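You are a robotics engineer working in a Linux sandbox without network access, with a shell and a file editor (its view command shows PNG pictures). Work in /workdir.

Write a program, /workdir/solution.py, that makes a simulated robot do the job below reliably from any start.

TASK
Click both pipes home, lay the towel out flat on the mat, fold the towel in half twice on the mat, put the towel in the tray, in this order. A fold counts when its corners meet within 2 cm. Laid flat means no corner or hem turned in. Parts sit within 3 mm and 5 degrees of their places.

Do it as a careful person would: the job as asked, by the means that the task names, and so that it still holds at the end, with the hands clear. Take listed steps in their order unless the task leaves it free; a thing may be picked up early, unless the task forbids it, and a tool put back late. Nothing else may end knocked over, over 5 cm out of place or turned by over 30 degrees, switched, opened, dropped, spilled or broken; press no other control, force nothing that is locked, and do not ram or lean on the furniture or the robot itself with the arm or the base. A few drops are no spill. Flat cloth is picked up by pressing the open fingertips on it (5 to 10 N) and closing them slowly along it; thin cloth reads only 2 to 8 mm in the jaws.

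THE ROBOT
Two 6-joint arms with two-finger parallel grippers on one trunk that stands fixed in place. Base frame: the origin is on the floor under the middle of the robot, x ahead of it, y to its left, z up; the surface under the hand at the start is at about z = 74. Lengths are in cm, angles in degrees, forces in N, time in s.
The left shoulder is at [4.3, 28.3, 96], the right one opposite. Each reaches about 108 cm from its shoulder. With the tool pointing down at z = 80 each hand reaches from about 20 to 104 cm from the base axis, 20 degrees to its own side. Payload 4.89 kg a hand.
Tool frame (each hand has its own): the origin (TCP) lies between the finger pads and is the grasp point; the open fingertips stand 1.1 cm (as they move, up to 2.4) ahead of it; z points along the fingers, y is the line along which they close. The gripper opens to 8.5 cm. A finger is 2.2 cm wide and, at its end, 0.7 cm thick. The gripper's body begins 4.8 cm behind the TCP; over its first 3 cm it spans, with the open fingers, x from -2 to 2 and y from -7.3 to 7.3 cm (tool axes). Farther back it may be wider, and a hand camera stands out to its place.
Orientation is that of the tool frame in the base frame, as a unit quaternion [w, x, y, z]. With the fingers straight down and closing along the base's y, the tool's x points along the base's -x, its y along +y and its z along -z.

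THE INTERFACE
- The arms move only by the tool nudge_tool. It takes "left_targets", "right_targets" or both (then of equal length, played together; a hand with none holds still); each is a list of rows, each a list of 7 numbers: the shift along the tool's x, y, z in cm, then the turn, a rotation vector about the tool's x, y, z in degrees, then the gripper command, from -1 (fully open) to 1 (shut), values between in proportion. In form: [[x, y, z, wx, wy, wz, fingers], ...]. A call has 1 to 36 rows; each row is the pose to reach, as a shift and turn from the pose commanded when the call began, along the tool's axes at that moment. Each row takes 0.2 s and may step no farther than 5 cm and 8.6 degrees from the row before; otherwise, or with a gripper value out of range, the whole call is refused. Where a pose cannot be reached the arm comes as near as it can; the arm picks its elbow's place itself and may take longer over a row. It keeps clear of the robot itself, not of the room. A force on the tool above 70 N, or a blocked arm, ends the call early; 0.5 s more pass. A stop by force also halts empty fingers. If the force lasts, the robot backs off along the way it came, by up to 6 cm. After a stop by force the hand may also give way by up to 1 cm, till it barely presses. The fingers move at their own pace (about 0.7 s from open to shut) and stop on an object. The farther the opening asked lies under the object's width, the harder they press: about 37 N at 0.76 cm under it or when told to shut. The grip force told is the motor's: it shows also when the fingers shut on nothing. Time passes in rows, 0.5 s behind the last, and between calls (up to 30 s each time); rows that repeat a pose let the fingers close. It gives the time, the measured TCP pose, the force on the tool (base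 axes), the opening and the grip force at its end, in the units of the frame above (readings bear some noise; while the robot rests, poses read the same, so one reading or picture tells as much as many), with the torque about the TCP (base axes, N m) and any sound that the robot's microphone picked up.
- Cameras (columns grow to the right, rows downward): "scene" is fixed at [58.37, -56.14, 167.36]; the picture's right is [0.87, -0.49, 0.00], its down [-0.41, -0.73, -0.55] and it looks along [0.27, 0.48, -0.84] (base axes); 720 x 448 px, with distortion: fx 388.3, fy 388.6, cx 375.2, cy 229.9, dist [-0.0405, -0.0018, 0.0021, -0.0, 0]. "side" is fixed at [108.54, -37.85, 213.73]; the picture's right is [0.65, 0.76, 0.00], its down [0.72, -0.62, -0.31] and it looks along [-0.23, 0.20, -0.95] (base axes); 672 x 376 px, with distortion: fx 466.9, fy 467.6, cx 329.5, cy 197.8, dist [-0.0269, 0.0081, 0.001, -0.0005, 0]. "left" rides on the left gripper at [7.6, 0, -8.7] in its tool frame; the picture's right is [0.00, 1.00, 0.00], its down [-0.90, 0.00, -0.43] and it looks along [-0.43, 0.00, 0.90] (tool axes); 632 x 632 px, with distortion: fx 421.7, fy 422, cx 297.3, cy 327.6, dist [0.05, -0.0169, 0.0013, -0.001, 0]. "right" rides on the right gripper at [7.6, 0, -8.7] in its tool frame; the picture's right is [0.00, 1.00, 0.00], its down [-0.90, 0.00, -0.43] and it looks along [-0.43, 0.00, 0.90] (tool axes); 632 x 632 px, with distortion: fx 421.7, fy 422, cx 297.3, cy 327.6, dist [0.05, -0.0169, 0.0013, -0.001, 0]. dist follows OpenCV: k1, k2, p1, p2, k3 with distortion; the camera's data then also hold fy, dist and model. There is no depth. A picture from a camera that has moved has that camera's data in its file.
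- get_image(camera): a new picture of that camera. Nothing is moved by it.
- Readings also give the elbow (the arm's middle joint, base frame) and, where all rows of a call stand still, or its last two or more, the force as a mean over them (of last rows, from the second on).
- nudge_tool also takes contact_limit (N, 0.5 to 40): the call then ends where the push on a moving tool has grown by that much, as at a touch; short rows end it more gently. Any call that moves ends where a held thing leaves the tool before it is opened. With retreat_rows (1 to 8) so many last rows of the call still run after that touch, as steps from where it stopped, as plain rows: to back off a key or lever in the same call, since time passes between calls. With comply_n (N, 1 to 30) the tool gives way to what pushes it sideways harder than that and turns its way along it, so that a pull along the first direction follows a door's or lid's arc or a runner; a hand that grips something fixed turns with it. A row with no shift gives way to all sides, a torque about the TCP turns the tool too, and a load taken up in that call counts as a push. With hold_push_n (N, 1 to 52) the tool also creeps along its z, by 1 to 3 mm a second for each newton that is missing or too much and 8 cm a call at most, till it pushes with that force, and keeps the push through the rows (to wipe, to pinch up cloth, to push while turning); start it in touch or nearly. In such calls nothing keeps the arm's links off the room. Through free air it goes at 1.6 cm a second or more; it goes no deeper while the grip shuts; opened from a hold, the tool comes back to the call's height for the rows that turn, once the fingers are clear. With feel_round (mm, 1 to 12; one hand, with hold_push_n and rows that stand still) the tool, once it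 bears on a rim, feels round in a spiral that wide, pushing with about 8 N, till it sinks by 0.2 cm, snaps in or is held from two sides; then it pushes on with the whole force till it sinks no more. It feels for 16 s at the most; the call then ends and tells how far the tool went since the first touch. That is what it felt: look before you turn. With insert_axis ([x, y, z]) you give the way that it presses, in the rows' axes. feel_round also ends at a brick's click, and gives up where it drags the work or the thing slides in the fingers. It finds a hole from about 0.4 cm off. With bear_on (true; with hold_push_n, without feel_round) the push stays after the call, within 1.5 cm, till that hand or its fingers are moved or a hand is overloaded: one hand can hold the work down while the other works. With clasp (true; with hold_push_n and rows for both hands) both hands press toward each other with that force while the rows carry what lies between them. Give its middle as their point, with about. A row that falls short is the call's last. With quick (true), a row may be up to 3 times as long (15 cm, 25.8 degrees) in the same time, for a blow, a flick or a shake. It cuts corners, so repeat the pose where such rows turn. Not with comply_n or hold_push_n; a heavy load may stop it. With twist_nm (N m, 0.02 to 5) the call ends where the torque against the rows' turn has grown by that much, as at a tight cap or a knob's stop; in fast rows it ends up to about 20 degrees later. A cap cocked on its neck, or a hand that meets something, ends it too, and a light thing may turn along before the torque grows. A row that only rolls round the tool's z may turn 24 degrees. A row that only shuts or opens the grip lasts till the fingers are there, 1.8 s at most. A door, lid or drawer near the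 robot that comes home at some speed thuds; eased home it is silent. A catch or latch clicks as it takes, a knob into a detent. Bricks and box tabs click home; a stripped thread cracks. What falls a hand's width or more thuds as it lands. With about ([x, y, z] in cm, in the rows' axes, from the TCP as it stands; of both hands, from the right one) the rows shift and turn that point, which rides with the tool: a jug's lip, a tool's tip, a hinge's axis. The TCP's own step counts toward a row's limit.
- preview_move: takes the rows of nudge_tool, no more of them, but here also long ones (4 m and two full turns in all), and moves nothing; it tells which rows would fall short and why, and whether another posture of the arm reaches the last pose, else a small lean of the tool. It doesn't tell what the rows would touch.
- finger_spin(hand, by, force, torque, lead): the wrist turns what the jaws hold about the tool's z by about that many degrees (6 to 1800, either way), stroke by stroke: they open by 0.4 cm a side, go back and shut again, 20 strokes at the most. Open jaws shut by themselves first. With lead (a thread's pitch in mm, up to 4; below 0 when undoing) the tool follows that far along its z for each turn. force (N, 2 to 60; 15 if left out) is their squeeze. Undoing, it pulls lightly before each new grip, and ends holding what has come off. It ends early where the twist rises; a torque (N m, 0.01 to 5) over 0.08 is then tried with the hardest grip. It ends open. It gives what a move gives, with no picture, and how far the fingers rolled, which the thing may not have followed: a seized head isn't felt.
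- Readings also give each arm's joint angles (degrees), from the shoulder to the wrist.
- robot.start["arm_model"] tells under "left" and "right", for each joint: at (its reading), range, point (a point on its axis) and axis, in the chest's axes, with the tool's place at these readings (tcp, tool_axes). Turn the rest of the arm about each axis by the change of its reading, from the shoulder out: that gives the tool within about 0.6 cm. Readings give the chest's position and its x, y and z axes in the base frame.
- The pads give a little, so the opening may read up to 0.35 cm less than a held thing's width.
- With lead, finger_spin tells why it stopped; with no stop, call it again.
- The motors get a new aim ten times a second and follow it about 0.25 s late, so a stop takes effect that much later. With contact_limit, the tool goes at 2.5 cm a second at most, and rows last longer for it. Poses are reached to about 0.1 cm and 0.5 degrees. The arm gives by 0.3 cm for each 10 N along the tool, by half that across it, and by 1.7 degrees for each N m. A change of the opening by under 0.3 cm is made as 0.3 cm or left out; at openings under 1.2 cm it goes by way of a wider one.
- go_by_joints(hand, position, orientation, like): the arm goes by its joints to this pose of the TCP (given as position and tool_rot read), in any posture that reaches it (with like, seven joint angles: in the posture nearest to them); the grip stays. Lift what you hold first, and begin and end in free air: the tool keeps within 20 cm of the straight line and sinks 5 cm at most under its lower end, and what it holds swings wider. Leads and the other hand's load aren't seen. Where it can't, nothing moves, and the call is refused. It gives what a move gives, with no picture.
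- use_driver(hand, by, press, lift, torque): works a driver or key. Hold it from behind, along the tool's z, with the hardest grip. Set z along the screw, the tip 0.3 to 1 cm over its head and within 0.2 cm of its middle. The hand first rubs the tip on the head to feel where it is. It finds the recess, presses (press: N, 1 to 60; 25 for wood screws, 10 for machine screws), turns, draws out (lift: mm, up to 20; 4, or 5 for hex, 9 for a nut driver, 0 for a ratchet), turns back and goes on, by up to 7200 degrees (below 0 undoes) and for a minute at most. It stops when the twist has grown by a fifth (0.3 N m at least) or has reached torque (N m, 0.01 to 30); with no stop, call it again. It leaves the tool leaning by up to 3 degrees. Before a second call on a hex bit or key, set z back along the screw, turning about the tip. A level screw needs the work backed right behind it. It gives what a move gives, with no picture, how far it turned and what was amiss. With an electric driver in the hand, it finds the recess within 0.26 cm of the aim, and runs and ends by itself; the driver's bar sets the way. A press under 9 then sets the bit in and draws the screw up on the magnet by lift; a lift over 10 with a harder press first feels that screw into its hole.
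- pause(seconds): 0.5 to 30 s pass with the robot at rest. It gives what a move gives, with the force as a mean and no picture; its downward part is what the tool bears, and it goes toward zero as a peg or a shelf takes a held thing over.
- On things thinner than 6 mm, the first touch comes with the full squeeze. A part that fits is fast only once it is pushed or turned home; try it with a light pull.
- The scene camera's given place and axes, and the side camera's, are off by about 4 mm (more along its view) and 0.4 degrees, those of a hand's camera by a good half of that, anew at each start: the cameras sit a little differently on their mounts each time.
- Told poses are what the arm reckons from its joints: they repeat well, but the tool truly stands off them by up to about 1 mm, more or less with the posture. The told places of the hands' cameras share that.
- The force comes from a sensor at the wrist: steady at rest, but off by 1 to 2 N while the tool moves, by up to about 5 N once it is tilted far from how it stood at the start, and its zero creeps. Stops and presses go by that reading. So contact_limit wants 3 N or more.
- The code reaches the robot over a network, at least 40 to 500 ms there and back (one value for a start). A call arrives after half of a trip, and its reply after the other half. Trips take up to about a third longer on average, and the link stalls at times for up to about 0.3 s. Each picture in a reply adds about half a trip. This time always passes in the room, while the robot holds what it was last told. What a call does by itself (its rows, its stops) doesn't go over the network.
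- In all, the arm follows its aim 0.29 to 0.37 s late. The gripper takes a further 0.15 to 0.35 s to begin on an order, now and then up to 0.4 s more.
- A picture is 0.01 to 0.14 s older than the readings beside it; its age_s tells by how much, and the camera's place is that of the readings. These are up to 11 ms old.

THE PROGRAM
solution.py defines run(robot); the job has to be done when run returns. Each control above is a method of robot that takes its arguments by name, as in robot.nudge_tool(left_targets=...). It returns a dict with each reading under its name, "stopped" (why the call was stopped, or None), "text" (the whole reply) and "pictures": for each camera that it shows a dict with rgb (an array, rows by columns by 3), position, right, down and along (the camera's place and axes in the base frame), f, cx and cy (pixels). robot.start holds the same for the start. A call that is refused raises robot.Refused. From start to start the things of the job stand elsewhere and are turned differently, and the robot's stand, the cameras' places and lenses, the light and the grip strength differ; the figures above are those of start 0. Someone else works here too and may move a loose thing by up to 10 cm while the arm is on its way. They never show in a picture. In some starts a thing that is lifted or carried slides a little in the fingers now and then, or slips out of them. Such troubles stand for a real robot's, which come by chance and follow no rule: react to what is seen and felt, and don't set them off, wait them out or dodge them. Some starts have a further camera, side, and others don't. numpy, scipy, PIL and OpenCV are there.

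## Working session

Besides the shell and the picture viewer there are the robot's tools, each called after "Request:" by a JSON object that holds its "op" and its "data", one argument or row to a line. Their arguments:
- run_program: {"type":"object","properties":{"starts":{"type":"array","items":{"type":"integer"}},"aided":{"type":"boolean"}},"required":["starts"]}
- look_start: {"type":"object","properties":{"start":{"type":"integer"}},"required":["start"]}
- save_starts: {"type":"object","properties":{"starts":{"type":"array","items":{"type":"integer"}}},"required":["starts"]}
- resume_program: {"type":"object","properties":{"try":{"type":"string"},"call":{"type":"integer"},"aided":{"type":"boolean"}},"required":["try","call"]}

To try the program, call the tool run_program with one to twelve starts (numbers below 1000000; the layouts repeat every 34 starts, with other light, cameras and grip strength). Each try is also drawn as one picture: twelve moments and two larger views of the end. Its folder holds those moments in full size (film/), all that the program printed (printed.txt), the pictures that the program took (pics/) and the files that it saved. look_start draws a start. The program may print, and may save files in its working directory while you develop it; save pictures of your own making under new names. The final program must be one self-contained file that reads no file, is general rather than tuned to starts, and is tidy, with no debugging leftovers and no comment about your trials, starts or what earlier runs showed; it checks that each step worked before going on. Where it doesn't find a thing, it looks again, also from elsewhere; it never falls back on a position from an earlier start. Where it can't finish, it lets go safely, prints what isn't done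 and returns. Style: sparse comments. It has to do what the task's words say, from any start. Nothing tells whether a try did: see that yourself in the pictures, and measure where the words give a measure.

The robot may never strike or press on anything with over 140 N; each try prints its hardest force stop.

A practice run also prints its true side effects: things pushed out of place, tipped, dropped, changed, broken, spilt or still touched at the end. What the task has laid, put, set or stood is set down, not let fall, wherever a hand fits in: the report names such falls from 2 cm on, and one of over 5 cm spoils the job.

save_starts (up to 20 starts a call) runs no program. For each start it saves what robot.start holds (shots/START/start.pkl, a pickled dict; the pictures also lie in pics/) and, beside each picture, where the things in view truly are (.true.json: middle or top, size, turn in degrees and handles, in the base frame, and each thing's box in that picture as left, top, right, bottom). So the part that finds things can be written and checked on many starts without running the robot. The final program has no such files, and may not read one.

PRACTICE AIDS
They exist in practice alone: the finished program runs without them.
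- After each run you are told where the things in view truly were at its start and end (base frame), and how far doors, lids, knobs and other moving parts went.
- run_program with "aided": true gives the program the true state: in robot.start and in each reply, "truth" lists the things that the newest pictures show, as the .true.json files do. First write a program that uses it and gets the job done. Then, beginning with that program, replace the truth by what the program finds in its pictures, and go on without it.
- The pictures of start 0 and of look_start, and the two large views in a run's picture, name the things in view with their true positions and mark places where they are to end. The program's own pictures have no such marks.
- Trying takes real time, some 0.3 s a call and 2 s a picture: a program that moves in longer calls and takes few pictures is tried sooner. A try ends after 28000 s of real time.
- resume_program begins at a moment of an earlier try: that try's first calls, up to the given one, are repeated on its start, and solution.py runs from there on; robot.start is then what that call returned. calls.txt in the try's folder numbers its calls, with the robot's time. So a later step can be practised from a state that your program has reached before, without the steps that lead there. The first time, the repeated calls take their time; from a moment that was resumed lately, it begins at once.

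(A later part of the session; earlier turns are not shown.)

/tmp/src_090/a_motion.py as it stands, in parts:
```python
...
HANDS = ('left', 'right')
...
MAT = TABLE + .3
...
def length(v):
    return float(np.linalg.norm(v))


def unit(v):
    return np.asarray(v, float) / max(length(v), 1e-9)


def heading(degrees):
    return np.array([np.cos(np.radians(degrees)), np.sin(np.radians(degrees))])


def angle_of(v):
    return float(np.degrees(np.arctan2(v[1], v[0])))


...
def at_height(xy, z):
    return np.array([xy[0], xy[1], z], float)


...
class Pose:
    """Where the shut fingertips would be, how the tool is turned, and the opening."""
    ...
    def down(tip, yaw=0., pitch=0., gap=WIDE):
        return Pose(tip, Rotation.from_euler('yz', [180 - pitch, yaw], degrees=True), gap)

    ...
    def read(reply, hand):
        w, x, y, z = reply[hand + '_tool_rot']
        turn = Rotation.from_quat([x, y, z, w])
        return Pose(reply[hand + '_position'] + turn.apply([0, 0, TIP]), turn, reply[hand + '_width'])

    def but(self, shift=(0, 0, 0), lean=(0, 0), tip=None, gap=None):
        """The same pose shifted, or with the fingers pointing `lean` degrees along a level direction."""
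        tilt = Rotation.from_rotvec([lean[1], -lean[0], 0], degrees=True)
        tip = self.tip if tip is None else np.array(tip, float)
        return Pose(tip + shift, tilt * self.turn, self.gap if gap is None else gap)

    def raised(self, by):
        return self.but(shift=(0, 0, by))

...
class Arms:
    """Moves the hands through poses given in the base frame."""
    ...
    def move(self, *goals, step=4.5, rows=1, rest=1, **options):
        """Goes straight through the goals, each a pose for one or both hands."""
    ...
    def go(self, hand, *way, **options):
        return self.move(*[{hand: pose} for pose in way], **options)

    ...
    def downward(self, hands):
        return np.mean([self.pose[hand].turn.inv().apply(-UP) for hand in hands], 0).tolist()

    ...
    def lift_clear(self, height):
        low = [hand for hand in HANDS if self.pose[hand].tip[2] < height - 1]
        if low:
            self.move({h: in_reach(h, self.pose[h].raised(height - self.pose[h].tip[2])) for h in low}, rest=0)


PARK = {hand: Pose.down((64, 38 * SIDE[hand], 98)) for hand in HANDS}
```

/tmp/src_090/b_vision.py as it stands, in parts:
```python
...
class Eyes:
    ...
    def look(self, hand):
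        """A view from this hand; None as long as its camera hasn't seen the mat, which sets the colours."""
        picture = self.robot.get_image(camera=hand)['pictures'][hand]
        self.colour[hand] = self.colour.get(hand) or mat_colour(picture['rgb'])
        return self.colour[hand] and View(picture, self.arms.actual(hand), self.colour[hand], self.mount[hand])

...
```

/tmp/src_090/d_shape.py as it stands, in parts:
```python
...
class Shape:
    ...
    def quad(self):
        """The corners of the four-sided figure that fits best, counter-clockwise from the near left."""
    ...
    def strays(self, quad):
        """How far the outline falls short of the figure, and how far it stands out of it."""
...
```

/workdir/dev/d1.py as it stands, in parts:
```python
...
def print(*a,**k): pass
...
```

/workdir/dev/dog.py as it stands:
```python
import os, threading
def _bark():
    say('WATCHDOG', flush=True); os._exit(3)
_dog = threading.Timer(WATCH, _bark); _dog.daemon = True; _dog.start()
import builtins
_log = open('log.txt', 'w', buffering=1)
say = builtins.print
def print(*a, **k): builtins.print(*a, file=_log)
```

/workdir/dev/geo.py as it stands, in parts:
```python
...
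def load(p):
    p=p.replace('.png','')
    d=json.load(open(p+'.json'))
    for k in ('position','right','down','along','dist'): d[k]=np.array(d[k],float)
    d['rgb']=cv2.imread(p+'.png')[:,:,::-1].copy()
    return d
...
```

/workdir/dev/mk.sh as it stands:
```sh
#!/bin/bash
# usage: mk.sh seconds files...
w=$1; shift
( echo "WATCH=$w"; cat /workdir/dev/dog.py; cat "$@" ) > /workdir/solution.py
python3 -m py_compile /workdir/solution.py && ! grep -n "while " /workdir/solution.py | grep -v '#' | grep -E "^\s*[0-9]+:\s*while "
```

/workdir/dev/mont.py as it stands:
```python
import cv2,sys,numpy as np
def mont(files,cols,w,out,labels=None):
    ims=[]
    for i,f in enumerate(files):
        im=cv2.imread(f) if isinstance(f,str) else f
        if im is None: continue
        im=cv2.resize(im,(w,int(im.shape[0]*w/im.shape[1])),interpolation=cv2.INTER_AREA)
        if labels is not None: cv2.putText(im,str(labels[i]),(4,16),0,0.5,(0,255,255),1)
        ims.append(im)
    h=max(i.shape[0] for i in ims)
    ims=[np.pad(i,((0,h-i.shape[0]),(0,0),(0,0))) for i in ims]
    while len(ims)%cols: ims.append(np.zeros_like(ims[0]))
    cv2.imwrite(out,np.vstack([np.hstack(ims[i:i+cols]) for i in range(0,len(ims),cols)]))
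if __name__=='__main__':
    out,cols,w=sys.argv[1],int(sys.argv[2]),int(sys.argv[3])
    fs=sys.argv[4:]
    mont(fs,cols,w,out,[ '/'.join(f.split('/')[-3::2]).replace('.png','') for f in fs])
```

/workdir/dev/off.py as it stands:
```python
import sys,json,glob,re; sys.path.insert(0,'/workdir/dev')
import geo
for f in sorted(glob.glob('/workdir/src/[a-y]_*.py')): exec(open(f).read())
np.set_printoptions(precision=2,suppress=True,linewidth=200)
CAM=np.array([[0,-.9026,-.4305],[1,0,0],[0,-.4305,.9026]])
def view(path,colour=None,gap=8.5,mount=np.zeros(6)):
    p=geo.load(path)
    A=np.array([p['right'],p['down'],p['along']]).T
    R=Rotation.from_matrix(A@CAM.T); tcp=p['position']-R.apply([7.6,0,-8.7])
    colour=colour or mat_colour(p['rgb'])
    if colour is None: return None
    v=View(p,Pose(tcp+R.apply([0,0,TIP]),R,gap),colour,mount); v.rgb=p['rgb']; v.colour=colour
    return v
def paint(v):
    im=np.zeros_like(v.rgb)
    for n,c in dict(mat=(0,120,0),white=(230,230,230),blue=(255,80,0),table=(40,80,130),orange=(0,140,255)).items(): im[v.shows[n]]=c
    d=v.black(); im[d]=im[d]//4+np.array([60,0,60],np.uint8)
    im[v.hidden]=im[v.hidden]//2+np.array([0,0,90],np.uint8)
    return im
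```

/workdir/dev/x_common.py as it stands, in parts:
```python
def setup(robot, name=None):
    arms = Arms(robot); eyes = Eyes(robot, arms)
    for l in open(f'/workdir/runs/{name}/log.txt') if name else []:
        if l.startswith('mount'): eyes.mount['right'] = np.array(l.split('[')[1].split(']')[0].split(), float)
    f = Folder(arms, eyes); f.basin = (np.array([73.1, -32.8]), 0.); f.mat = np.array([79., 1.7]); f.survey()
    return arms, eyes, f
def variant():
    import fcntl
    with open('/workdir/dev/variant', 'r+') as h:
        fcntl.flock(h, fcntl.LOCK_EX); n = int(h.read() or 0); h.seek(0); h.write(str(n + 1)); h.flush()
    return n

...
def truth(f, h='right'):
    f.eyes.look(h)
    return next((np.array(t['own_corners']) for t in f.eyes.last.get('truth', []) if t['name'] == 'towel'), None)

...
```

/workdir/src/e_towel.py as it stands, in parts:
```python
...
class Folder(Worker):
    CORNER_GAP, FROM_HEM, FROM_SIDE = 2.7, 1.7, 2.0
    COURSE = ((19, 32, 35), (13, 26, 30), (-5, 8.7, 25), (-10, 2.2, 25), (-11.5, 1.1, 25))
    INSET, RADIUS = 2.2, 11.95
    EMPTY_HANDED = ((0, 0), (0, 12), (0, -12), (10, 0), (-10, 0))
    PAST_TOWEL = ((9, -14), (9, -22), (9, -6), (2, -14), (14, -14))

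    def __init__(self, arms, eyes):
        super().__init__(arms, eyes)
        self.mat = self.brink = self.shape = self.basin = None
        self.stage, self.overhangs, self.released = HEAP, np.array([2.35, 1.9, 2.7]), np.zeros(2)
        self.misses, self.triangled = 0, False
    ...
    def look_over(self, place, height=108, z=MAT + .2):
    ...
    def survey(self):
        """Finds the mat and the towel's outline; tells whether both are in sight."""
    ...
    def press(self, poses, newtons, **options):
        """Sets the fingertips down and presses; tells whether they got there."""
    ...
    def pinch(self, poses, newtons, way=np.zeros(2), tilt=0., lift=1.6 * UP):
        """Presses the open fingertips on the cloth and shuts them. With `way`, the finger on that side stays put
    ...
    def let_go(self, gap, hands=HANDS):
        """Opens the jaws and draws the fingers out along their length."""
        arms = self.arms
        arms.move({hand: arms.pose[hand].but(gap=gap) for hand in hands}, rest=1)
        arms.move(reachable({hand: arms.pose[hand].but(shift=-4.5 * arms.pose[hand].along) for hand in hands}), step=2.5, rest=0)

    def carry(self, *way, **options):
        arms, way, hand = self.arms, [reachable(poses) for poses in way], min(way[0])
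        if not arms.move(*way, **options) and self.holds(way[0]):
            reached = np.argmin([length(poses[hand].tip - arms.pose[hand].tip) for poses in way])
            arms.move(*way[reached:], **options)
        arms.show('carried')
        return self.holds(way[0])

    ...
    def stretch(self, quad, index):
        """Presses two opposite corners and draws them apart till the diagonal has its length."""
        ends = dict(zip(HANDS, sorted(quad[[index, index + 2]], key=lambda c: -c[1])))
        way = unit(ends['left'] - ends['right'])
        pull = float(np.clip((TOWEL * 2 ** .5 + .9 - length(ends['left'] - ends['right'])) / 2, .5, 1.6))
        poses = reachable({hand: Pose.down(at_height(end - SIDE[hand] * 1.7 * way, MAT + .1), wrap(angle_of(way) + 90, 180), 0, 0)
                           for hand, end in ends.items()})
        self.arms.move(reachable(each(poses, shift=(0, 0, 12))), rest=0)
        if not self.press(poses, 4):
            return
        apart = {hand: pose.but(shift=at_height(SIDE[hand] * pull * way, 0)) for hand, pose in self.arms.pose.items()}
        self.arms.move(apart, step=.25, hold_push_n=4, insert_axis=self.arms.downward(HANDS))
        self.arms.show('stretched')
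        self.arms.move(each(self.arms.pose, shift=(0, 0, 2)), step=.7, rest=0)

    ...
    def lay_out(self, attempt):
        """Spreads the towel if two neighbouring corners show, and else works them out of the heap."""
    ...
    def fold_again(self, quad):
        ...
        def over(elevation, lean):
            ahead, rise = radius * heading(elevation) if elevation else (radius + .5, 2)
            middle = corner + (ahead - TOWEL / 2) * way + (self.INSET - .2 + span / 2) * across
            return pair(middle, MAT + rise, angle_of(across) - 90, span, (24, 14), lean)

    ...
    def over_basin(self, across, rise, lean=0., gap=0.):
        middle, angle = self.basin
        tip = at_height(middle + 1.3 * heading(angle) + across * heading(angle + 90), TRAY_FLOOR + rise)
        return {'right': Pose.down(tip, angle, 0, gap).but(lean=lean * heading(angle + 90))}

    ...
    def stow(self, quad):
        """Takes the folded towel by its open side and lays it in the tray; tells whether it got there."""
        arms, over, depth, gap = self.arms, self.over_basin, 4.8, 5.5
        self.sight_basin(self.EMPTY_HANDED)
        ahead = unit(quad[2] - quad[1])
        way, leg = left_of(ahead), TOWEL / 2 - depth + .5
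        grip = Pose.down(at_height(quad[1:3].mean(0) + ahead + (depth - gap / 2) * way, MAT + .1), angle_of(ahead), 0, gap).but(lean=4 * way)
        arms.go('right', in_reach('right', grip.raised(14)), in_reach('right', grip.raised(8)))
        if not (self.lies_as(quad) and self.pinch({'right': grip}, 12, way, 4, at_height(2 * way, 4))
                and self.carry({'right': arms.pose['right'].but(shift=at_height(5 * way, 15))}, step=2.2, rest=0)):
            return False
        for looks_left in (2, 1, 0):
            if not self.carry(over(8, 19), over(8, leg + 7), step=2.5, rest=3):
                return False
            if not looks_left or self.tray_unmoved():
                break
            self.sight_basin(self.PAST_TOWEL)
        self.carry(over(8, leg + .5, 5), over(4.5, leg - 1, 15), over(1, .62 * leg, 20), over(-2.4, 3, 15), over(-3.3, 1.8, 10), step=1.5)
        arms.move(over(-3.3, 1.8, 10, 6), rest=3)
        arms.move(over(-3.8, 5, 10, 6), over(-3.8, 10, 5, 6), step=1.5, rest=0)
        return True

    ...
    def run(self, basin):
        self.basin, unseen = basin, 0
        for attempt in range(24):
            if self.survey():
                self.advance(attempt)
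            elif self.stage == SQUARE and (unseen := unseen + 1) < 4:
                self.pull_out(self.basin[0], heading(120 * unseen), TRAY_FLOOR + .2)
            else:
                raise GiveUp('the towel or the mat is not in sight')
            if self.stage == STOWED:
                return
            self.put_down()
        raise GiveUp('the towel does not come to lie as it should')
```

View /workdir/dev/m.png

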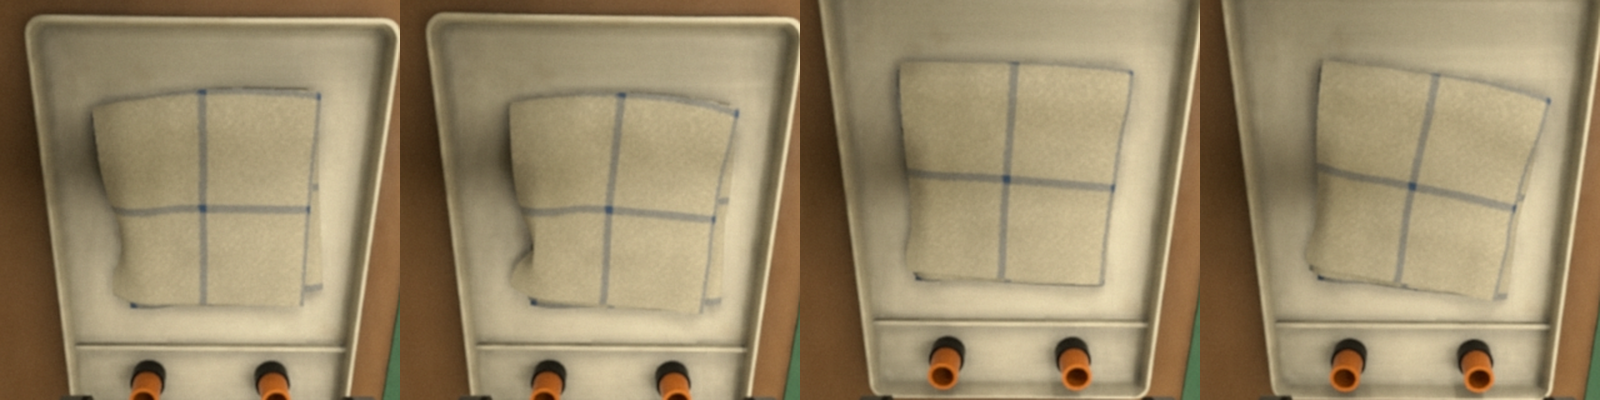

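```bash
cd /workdir; cat > dev/d3.py <<'EOF'
exec(open('/workdir/dev/off.py').read())
import sys
for d in sorted(glob.glob(f'/workdir/runs/{sys.argv[1]}_start*')):
    out=[]
    for hand in HANDS:
        f=sorted(glob.glob(d+f'/pics/*_{hand}.png'))[1]
        p=geo.load(f); rgb=p['rgb'].astype(float)
        lens=np.array([[p['f'],0,p['cx']],[0,p.get('fy',p['f']),p['cy']],[0,0,1.]]); bend=np.array(p['dist'],float)
        g=cv2.GaussianBlur(rgb.max(-1),(0,0),1)
        ys=[]
        # inner pad faces: tool x from -1.1..1.1, z 0..1.1, y=+-4.26
        for z in (0,.4,.8):
            loc=lambda y,x=-1.1: (np.array([x,y,z])-[7.6,0,-8.7])@CAM
            edges=[]
            for s in (1,-1):
                Y=np.arange(3.2,5.2,.01)*s
                px=cv2.projectPoints(np.array([loc(y) for y in Y]),np.zeros(3),np.zeros(3),lens,bend)[0].reshape(-1,2).astype(np.float32)
                v=np.log(cv2.remap(g.astype(np.float32),px[None,:,0],px[None,:,1],cv2.INTER_LINEAR)[0]+5)
                edges.append(Y[np.argmin(np.gradient(gaussian_filter1d(v,2)))])
            ys.append((round(sum(edges)/2,2),round(edges[0]-edges[1],2)))
        out.append(ys)
    print(d[-3:],*[' '.join(f'{a:+.2f}/{b:.2f}' for a,b in o)+' |' for o in out])
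EOF
python3 dev/d3.py 091; python3 dev/d3.py 085; grep -h mount runs/085*/log.txt
```

```text
146 -0.32/8.76 -0.32/8.78 -0.32/8.76 | +0.03/8.67 +0.09/8.55 +0.05/8.63 |
147 -0.03/8.62 -0.02/8.61 -0.02/8.65 | -0.15/8.53 -0.15/8.53 -0.15/8.53 |
148 +0.01/8.63 +0.02/8.62 +0.02/8.68 | -0.18/9.02 -0.17/9.01 -0.17/9.03 |
149 +0.04/8.38 +0.04/8.47 +0.05/8.68 | +0.03/8.52 +0.03/8.61 +0.03/8.83 |
150 +0.25/9.01 +0.26/9.00 +0.25/9.01 | +0.12/8.58 +0.12/8.58 +0.12/8.66 |
151 +0.12/8.45 +0.11/8.49 +0.11/8.49 | -0.06/8.74 -0.06/8.73 -0.06/8.75 |
152 -0.22/8.36 -0.22/8.38 -0.23/8.54 | -0.16/8.57 -0.16/8.57 -0.16/8.57 |
153 -0.01/8.62 -0.01/8.62 -0.00/8.67 | -0.03/8.65 -0.03/8.64 -0.03/8.65 |
154 -0.14/8.61 -0.14/8.61 -0.14/8.61 | -0.33/8.73 -0.33/8.73 -0.33/8.73 |
155 +0.07/8.90 +0.07/8.90 +0.07/8.92 | +0.01/8.24 +0.02/8.24 +0.01/8.39 |
156 -0.16/8.62 -0.16/8.62 -0.16/8.73 | +0.17/8.46 +0.18/8.44 +0.17/8.45 |
157 +0.08/8.53 +0.09/8.53 +0.09/8.54 | +0.11/8.60 +0.10/8.61 +0.10/8.71 |
112 +0.10/8.83 +0.10/8.85 +0.10/8.87 | +0.00/8.31 +0.00/8.33 +0.00/8.48 |
113 -0.02/8.82 -0.02/8.82 -0.02/8.84 | +0.12/8.68 +0.11/8.70 +0.12/8.69 |
114 +0.04/8.78 +0.04/8.78 +0.04/8.77 | +0.13/8.42 +0.12/8.42 +0.12/8.48 |
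115 -0.16/8.68 -0.16/8.68 -0.16/8.68 | +0.07/8.50 +0.07/8.51 +0.07/8.56 |
116 +0.17/8.79 +0.16/8.79 +0.17/8.81 | -0.01/8.51 -0.01/8.54 -0.02/8.70 |
117 -0.06/8.70 -0.05/8.69 -0.06/8.70 | -0.12/8.36 -0.11/8.35 -0.11/8.39 |
118 -0.01/8.49 -0.02/8.50 -0.03/8.58 | -0.16/8.52 -0.16/8.52 -0.16/8.52 |
119 +0.29/9.02 +0.29/9.02 +0.29/9.01 | +0.14/8.87 +0.15/8.86 +0.14/8.87 |
120 -0.03/8.51 -0.03/8.55 -0.03/8.73 | -0.17/8.72 -0.13/8.64 -0.15/8.71 |
121 +0.07/8.66 +0.06/8.67 +0.07/8.70 | -0.02/8.71 -0.03/8.70 -0.03/8.74 |
122 -0.03/8.23 -0.03/8.23 -0.03/8.22 | -0.03/8.78 -0.02/8.78 -0.02/8.85 |
123 +0.01/8.55 +0.01/8.55 +0.01/8.63 | -0.18/8.57 -0.19/8.59 -0.19/8.59 |
mount [ 0.01 -0.23 -0.01  0.1   0.07  0.03]
mount [-0.12  0.3  -0.01  0.04 -0.11 -0.04]
mount [-0.14 -0.09  0.04  0.11  0.04  0.04]
mount [-0.02 -0.1   0.05  0.02 -0.1  -0.04]
mount [ 0.02 -0.15  0.07  0.13  0.01  0.  ]
mount [ 0.03 -0.1  -0.01  0.11  0.07  0.03]
mount [ 0.14  0.09  0.03 -0.05  0.07  0.02]
mount [-0.    0.25  0.08  0.01 -0.27 -0.12]
mount [ 0.14  0.13  0.12 -0.09 -0.08 -0.06]
mount [ 0.07  0.03  0.14 -0.08 -0.02 -0.02]
mount [ 0.1   0.06  0.16 -0.05 -0.09 -0.06]
mount [0.23 0.09 0.03 0.   0.11 0.02]
```

```bash
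cd /workdir; python3 - <<'EOF'
p='/workdir/src/e_towel.py'; s=open(p).read()
s=s.replace("INSET, RADIUS = 2.2, 11.95","INSET, RADIUS = 2.2, 12.2")
s=s.replace("(self.INSET - .2 + span / 2)","(self.INSET + .35 + span / 2)")
s=s.replace("quad[1:3].mean(0) + ahead + (depth","quad[1:3].mean(0) + 3 * ahead + (depth")
s=s.replace("middle + 1.3 * heading(angle) + across","middle + 2.8 * heading(angle) + across")
s=s.replace("for attempt in range(24):","for attempt in range(14):")
open(p,'w').write(s)
EOF
cat > dev/x9.py <<'EOF'
def rep(f, tag):
    f.survey(); C = next((np.array(t['own_corners']) for t in f.eyes.last.get('truth', []) if t['name'] == 'towel'), None)
    q = f.shape.quad(); say(tag, C.tolist(), 'D', [round(length(C[i] - C[j]), 1) for i, j in ((0,1),(1,2),(2,3),(3,0),(0,2),(1,3))], 'q0', q[0].round(1), np.round(f.shape.strays(q), 1))
    return q, min(length(C[i] - C[j]) for i, j in ((0,1),(1,2),(2,3),(3,0))) > 28
def run(robot):
    arms, eyes, f = setup(robot)
    q, ok = rep(f, 'start')
    for newtons in (3, 8):
        ahead, inward = unit(q[3] - q[0]), unit(q[1] - q[0])
        spot = q[0] + 1.4 * ahead + 2.2 * inward
        pose = Pose.down(at_height(spot, MAT + .2), angle_of(ahead), 0, 0)
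        arms.move({'left': pose.raised(10), 'right': PARK['right']})
        f.press({'left': pose}, newtons)
        arms.go('left', arms.pose['left'].but(shift=at_height(4.5 * inward, 0)), step=.4, hold_push_n=newtons, insert_axis=arms.downward(['left']))
        arms.go('left', arms.pose['left'].raised(2), step=1)
        q2, ok = rep(f, f'roll {newtons}')
        f.stretch(q2, 0); q, ok = rep(f, 'stretched')
        if ok: return
    ahead, inward = unit(q[3] - q[0]), unit(q[1] - q[0])
    spot = q[0] + 3 * ahead + 8 * inward
    pose = Pose.down(at_height(spot, MAT + .1), angle_of(ahead), 0, 3)
    arms.move({'left': pose.raised(10), 'right': PARK['right']})
    f.pinch({'left': pose}, 7)
    p = pose.but(gap=0)
    f.carry({'left': p.but(shift=at_height(-4 * inward, 9))}, step=2); eyes.look('left')
    f.carry({'left': p.but(shift=at_height(-5 * inward, 6))}, {'left': p.but(shift=at_height(0 * inward, 3))}, {'left': p.but(shift=at_height(2 * inward, 1))}, step=1)
    f.let_go(3, ['left'])
    q, ok = rep(f, 'lifted')
EOF
dev/mk.sh 600 src/[a-y]_*.py dev/hook.py dev/x_common.py dev/x9.py
```

```text
(no output)
```

Request:
{"op": "resume_program", "data": {
  "try": "091_start155",
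  "call": 85,
  "aided": true
}}

```text
start 155: the program ran to its end; ended at 256 s after 54 calls; force stops 0; side effects: none; picture: runs/096_start155/film.png
truly, at the start (base frame, cm): overflow pipe middle [94.8, -23.2, 76.6], turned -174.0 degrees; overflow pipe middle [95.6, -30.2, 76.6], turned -174.0 degrees; towel middle [77.6, 34.7, 75.7], its own corners [[74.4, 43.0, 74.1], [81.9, 38.4, 74.1], [79.9, 20.9, 74.5], [66.4, 36.3, 74.2]], 32% lying open; mat top [79.0, 1.7, 74.3], turned -90.0 degrees; wet tray top [73.1, -32.8, 74.4], turned -90.0 degrees
truly, at the end (base frame, cm): overflow pipe middle [87.0, -28.0, 76.4], turned -174.0 degrees; overflow pipe middle [87.0, -38.0, 76.4], turned -173.0 degrees; towel middle [74.1, 4.4, 74.7], its own corners [[88.2, 18.6, 74.7], [86.3, -10.4, 74.4], [57.1, -4.8, 74.4], [63.0, 8.7, 74.4]], 80% lying open; mat top [79.0, 1.7, 74.3], turned -90.0 degrees; wet tray top [73.2, -32.9, 74.4], turned -90.0 degrees
start [[93.4, 17.9, 74.7], [94.2, -10.4, 74.4], [65.0, -13.3, 74.5], [65.0, 13.4, 74.4]] D [28.3, 29.3, 26.7, 28.8, 42.2, 37.7] q0 [65.  16.1] [1.5 0.4]
roll 3 [[92.6, 18.2, 74.7], [94.2, -10.4, 74.4], [65.1, -13.6, 74.5], [65.5, 11.6, 74.4]] D [28.6, 29.3, 25.2, 27.9, 42.0, 36.2] q0 [64.4 14.7] [2.1 0.2]
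stretched [[92.4, 18.3, 74.7], [95.0, -10.8, 74.4], [65.7, -14.5, 74.5], [64.7, 12.2, 74.4]] D [29.2, 29.5, 26.7, 28.4, 42.3, 38.0] q0 [63.5 14.7] [1.7 0.3]
roll 8 [[92.0, 18.3, 74.7], [95.0, -10.8, 74.4], [65.7, -14.6, 74.6], [64.9, 11.2, 74.4]] D [29.3, 29.5, 25.8, 28.0, 42.1, 37.3] q0 [63.5 13.8] [1.8 0.2]
stretched [[92.0, 18.2, 74.7], [95.5, -10.9, 74.4], [66.2, -15.3, 74.5], [64.4, 11.5, 74.4]] D [29.3, 29.6, 26.9, 28.4, 42.3, 38.3] q0 [63.  13.9] [1.7 0.3]
lifted [[88.2, 18.6, 74.7], [86.3, -10.4, 74.4], [57.1, -4.8, 74.4], [63.0, 8.7, 74.4]] D [29.1, 29.7, 14.7, 27.1, 38.9, 30.1] q0 [63.9 14.4] [2.1 1.1]
```

```bash
cd /workdir; python3 dev/mont.py dev/m.png 4 380 $(ls runs/096_start155/pics/*.png | tail -7); tail -12 runs/096_start155/log.txt | cut -c1-250
```

```text
stretched t 224.7 | l [64.27, 13.26, 74.51] F[1.4, -1.0, 3.9] w0.0 | r [94.48, -10.21, 74.53] F[-1.2, 0.2, 4.7] w0.0  
      TRUTH 230.0 towel ([[92.0, 18.2, 74.7], [95.5, -10.9, 74.4], [66.2, -15.3, 74.5], [64.4, 11.5, 74.4]], 'top', 75.1, 'D', [29.3, 29.6, 26.9, 28.4, 42.3, 38.3])
   blob [125.7 -21.7] 375 0.0 1.0 False
   blob [79.5  1.5] 854 0.11 0.99 True
   PUSHROWS 8 dt 3.8 {'left': ([0.03, 0.01, 0.06], 0.21, [0.5, 0.14, 6.97])} ["left joints allow a turn about the tool's z of: [200.0, -140.0]"]
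pinched t 243.1 | l [66.91, 6.48, 75.73] F[0.6, 0.2, -0.5] w0.21  
carried t 245.0 | l [66.51, 10.38, 83.43] F[0.7, -0.6, -0.7] w0.21  
      TRUTH 245.0 towel ([[88.4, 18.6, 74.7], [86.3, -10.4, 74.4], [57.0, -4.9, 74.6], [62.2, 11.4, 79.2]], 'top', 85.1, 'D', [29.1, 29.8, 17.7, 27.5, 39.2, 32.8]) ; tray ([76.0, -32.9, 75.4], 0, -90.0) ; pipe holder ([95.2, -26.7, 74.8], 0, -84.0)
carried t 249.0 | l [67.26, 4.43, 75.42] F[0.6, 0.2, 0.3] w0.21  
      TRUTH 256.0 towel ([[88.2, 18.6, 74.7], [86.3, -10.4, 74.4], [57.1, -4.8, 74.4], [63.0, 8.7, 74.4]], 'top', 76.9, 'D', [29.1, 29.7, 14.7, 27.1, 38.9, 30.1])
   blob [125.6 -21.8] 376 0.0 1.0 False
   blob [73.8  4.2] 685 0.113 0.99 True
```

View /workdir/dev/m.png

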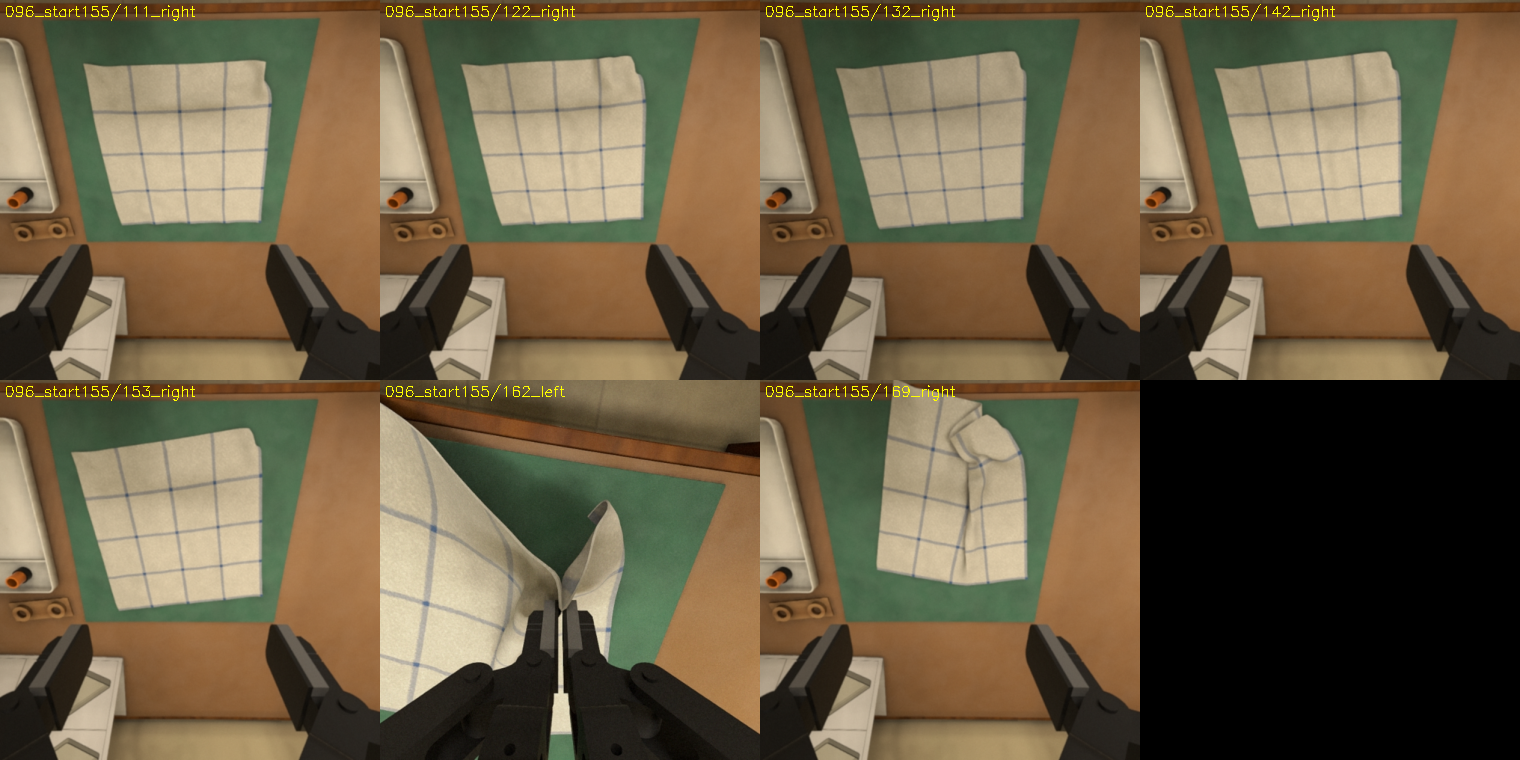

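```bash
cd /workdir; for d in runs/0*; do echo "$(basename $d | cut -c1-3) $(grep -h -m1 'FROM_SIDE' $d/solution.py | tr -s ' ')"; done | uniq | awk '{k=$0; sub(/^[0-9]+/,"",k); if (k!=p) print; p=k}'; python3 - <<'EOF'
from PIL import Image, ImageDraw
import glob
W=300
im=Image.new('RGB',(6*W,4*W))
for i,d in enumerate(sorted(glob.glob('/workdir/runs/091_start*'))):
    p=sorted(glob.glob(d+'/pics/*.png'))
    L=[f for f in p if 'left' in f][4]
    R=p[p.index(L)+1]
    for k,(f,b) in enumerate([(L,(150,50,500,400)),(R,(110,60,470,420))]):
        t=Image.open(f).convert('RGB').crop(b).resize((W,W),Image.LANCZOS); ImageDraw.Draw(t).text((3,3),d[-3:]+' '+f.split('/')[-1],fill=(255,255,0)); im.paste(t,(i%6*W,(i//6*2+k)*W))
im.save('/workdir/dev/m.png')
EOF
```

```text
003 
029  CORNER_GAP, FROM_HEM, FROM_SIDE = 2.7, 1.7, 2.0
```

View /workdir/dev/m.png

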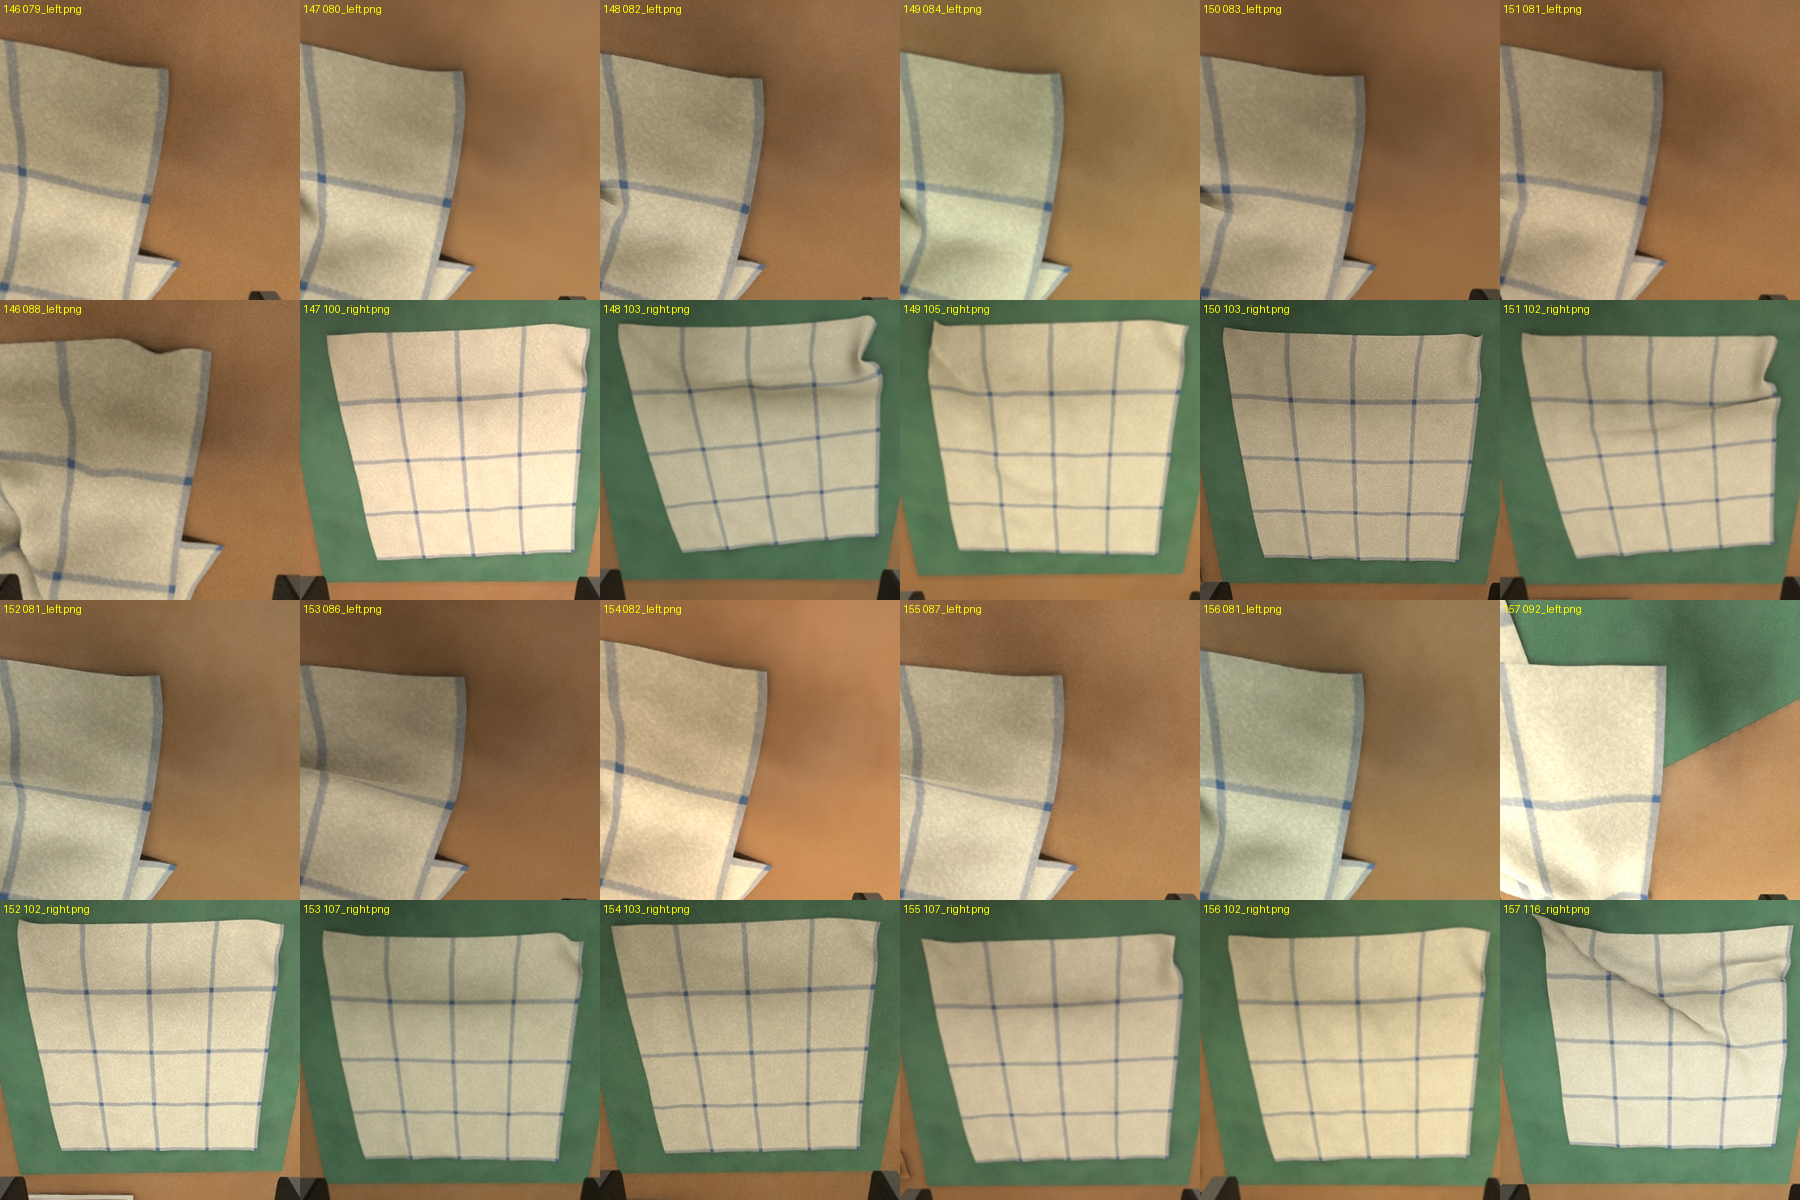

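```bash
cd /workdir; cat > dev/x10.py <<'EOF'
VARIANTS = [(2.7, 1.7, 2.6), (2.7, 1.7, 3.2)]
def rep(f, tag):
    f.survey(); C = next((np.array(t['own_corners']) for t in f.eyes.last.get('truth', []) if t['name'] == 'towel'), None)
    q = f.shape.quad(); print('#', tag, 'z', C[:, 2].tolist(), 'D', [round(length(C[i] - C[j]), 1) for i, j in ((0,1),(1,2),(2,3),(3,0),(0,2),(1,3))], np.round(f.shape.strays(q), 1))
def run(robot):
    v = variant() % len(VARIANTS)
    Folder.CORNER_GAP, Folder.FROM_HEM, Folder.FROM_SIDE = VARIANTS[v]
    arms = Arms(robot); eyes = Eyes(robot, arms); f = Folder(arms, eyes); f.basin = (np.array([73.1, -32.8]), 0.)
    arms.lift_clear(100); arms.move(PARK); f.survey(); f.look_over(f.mat); f.survey()
    f.lay_out(0); rep(f, f'V{VARIANTS[v]}')
EOF
echo 0 > dev/variant; dev/mk.sh 900 src/[a-y]_*.py dev/hook.py dev/x_common.py dev/x10.py
for d in runs/085_start* runs/087_start*; do echo $d $(grep -A8 '^span' $d/log.txt | grep -m1 TRUTH | sed "s/.*'D', //" | cut -c1-40); done
```

```text
runs/085_start112 [28.3, 29.1, 28.8, 28.6, 41.9, 39.3])
runs/085_start113 [28.2, 29.2, 28.3, 28.5, 41.8, 38.9])
runs/085_start114 [28.6, 29.2, 28.7, 28.2, 41.8, 39.3])
runs/085_start115 [28.3, 29.2, 28.2, 28.7, 41.6, 39.3])
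runs/085_start116 [28.4, 29.1, 29.2, 28.9, 42.1, 39.6])
runs/085_start117 [28.5, 29.2, 28.5, 28.9, 41.7, 39.6])
runs/085_start118 [28.3, 29.3, 29.3, 28.9, 42.2, 39.7])
runs/085_start119 [27.3, 25.3, 28.5, 29.5, 41.9, 35.9])
runs/085_start120 [28.6, 29.4, 28.9, 29.4, 41.8, 40.5])
runs/085_start121 [27.7, 29.1, 28.9, 28.7, 41.7, 39.2])
runs/085_start122 [28.5, 29.3, 29.1, 28.9, 41.9, 39.9])
runs/085_start123 [28.3, 29.2, 28.6, 28.9, 41.7, 39.5])
runs/087_start119 [26.9, 28.6, 24.8, 27.4, 40.0, 36.1])
runs/087_start124 [27.2, 28.1, 24.3, 26.1, 38.9, 35.8])
runs/087_start125 [26.1, 28.1, 25.3, 26.9, 39.0, 36.2])
runs/087_start126 [27.1, 26.8, 24.5, 26.7, 38.1, 36.2]) ;
runs/087_start127 [26.5, 27.8, 25.0, 26.8, 38.8, 36.2])
runs/087_start128 [26.8, 28.1, 25.2, 24.7, 39.3, 34.6])
runs/087_start129 [26.0, 27.8, 25.7, 27.3, 39.0, 36.4])
runs/087_start130 [27.0, 27.4, 25.1, 27.5, 38.7, 36.9])
runs/087_start131 [26.1, 27.7, 24.3, 27.4, 38.3, 36.4])
runs/087_start132 [26.2, 27.7, 25.6, 27.5, 38.8, 36.8])
```

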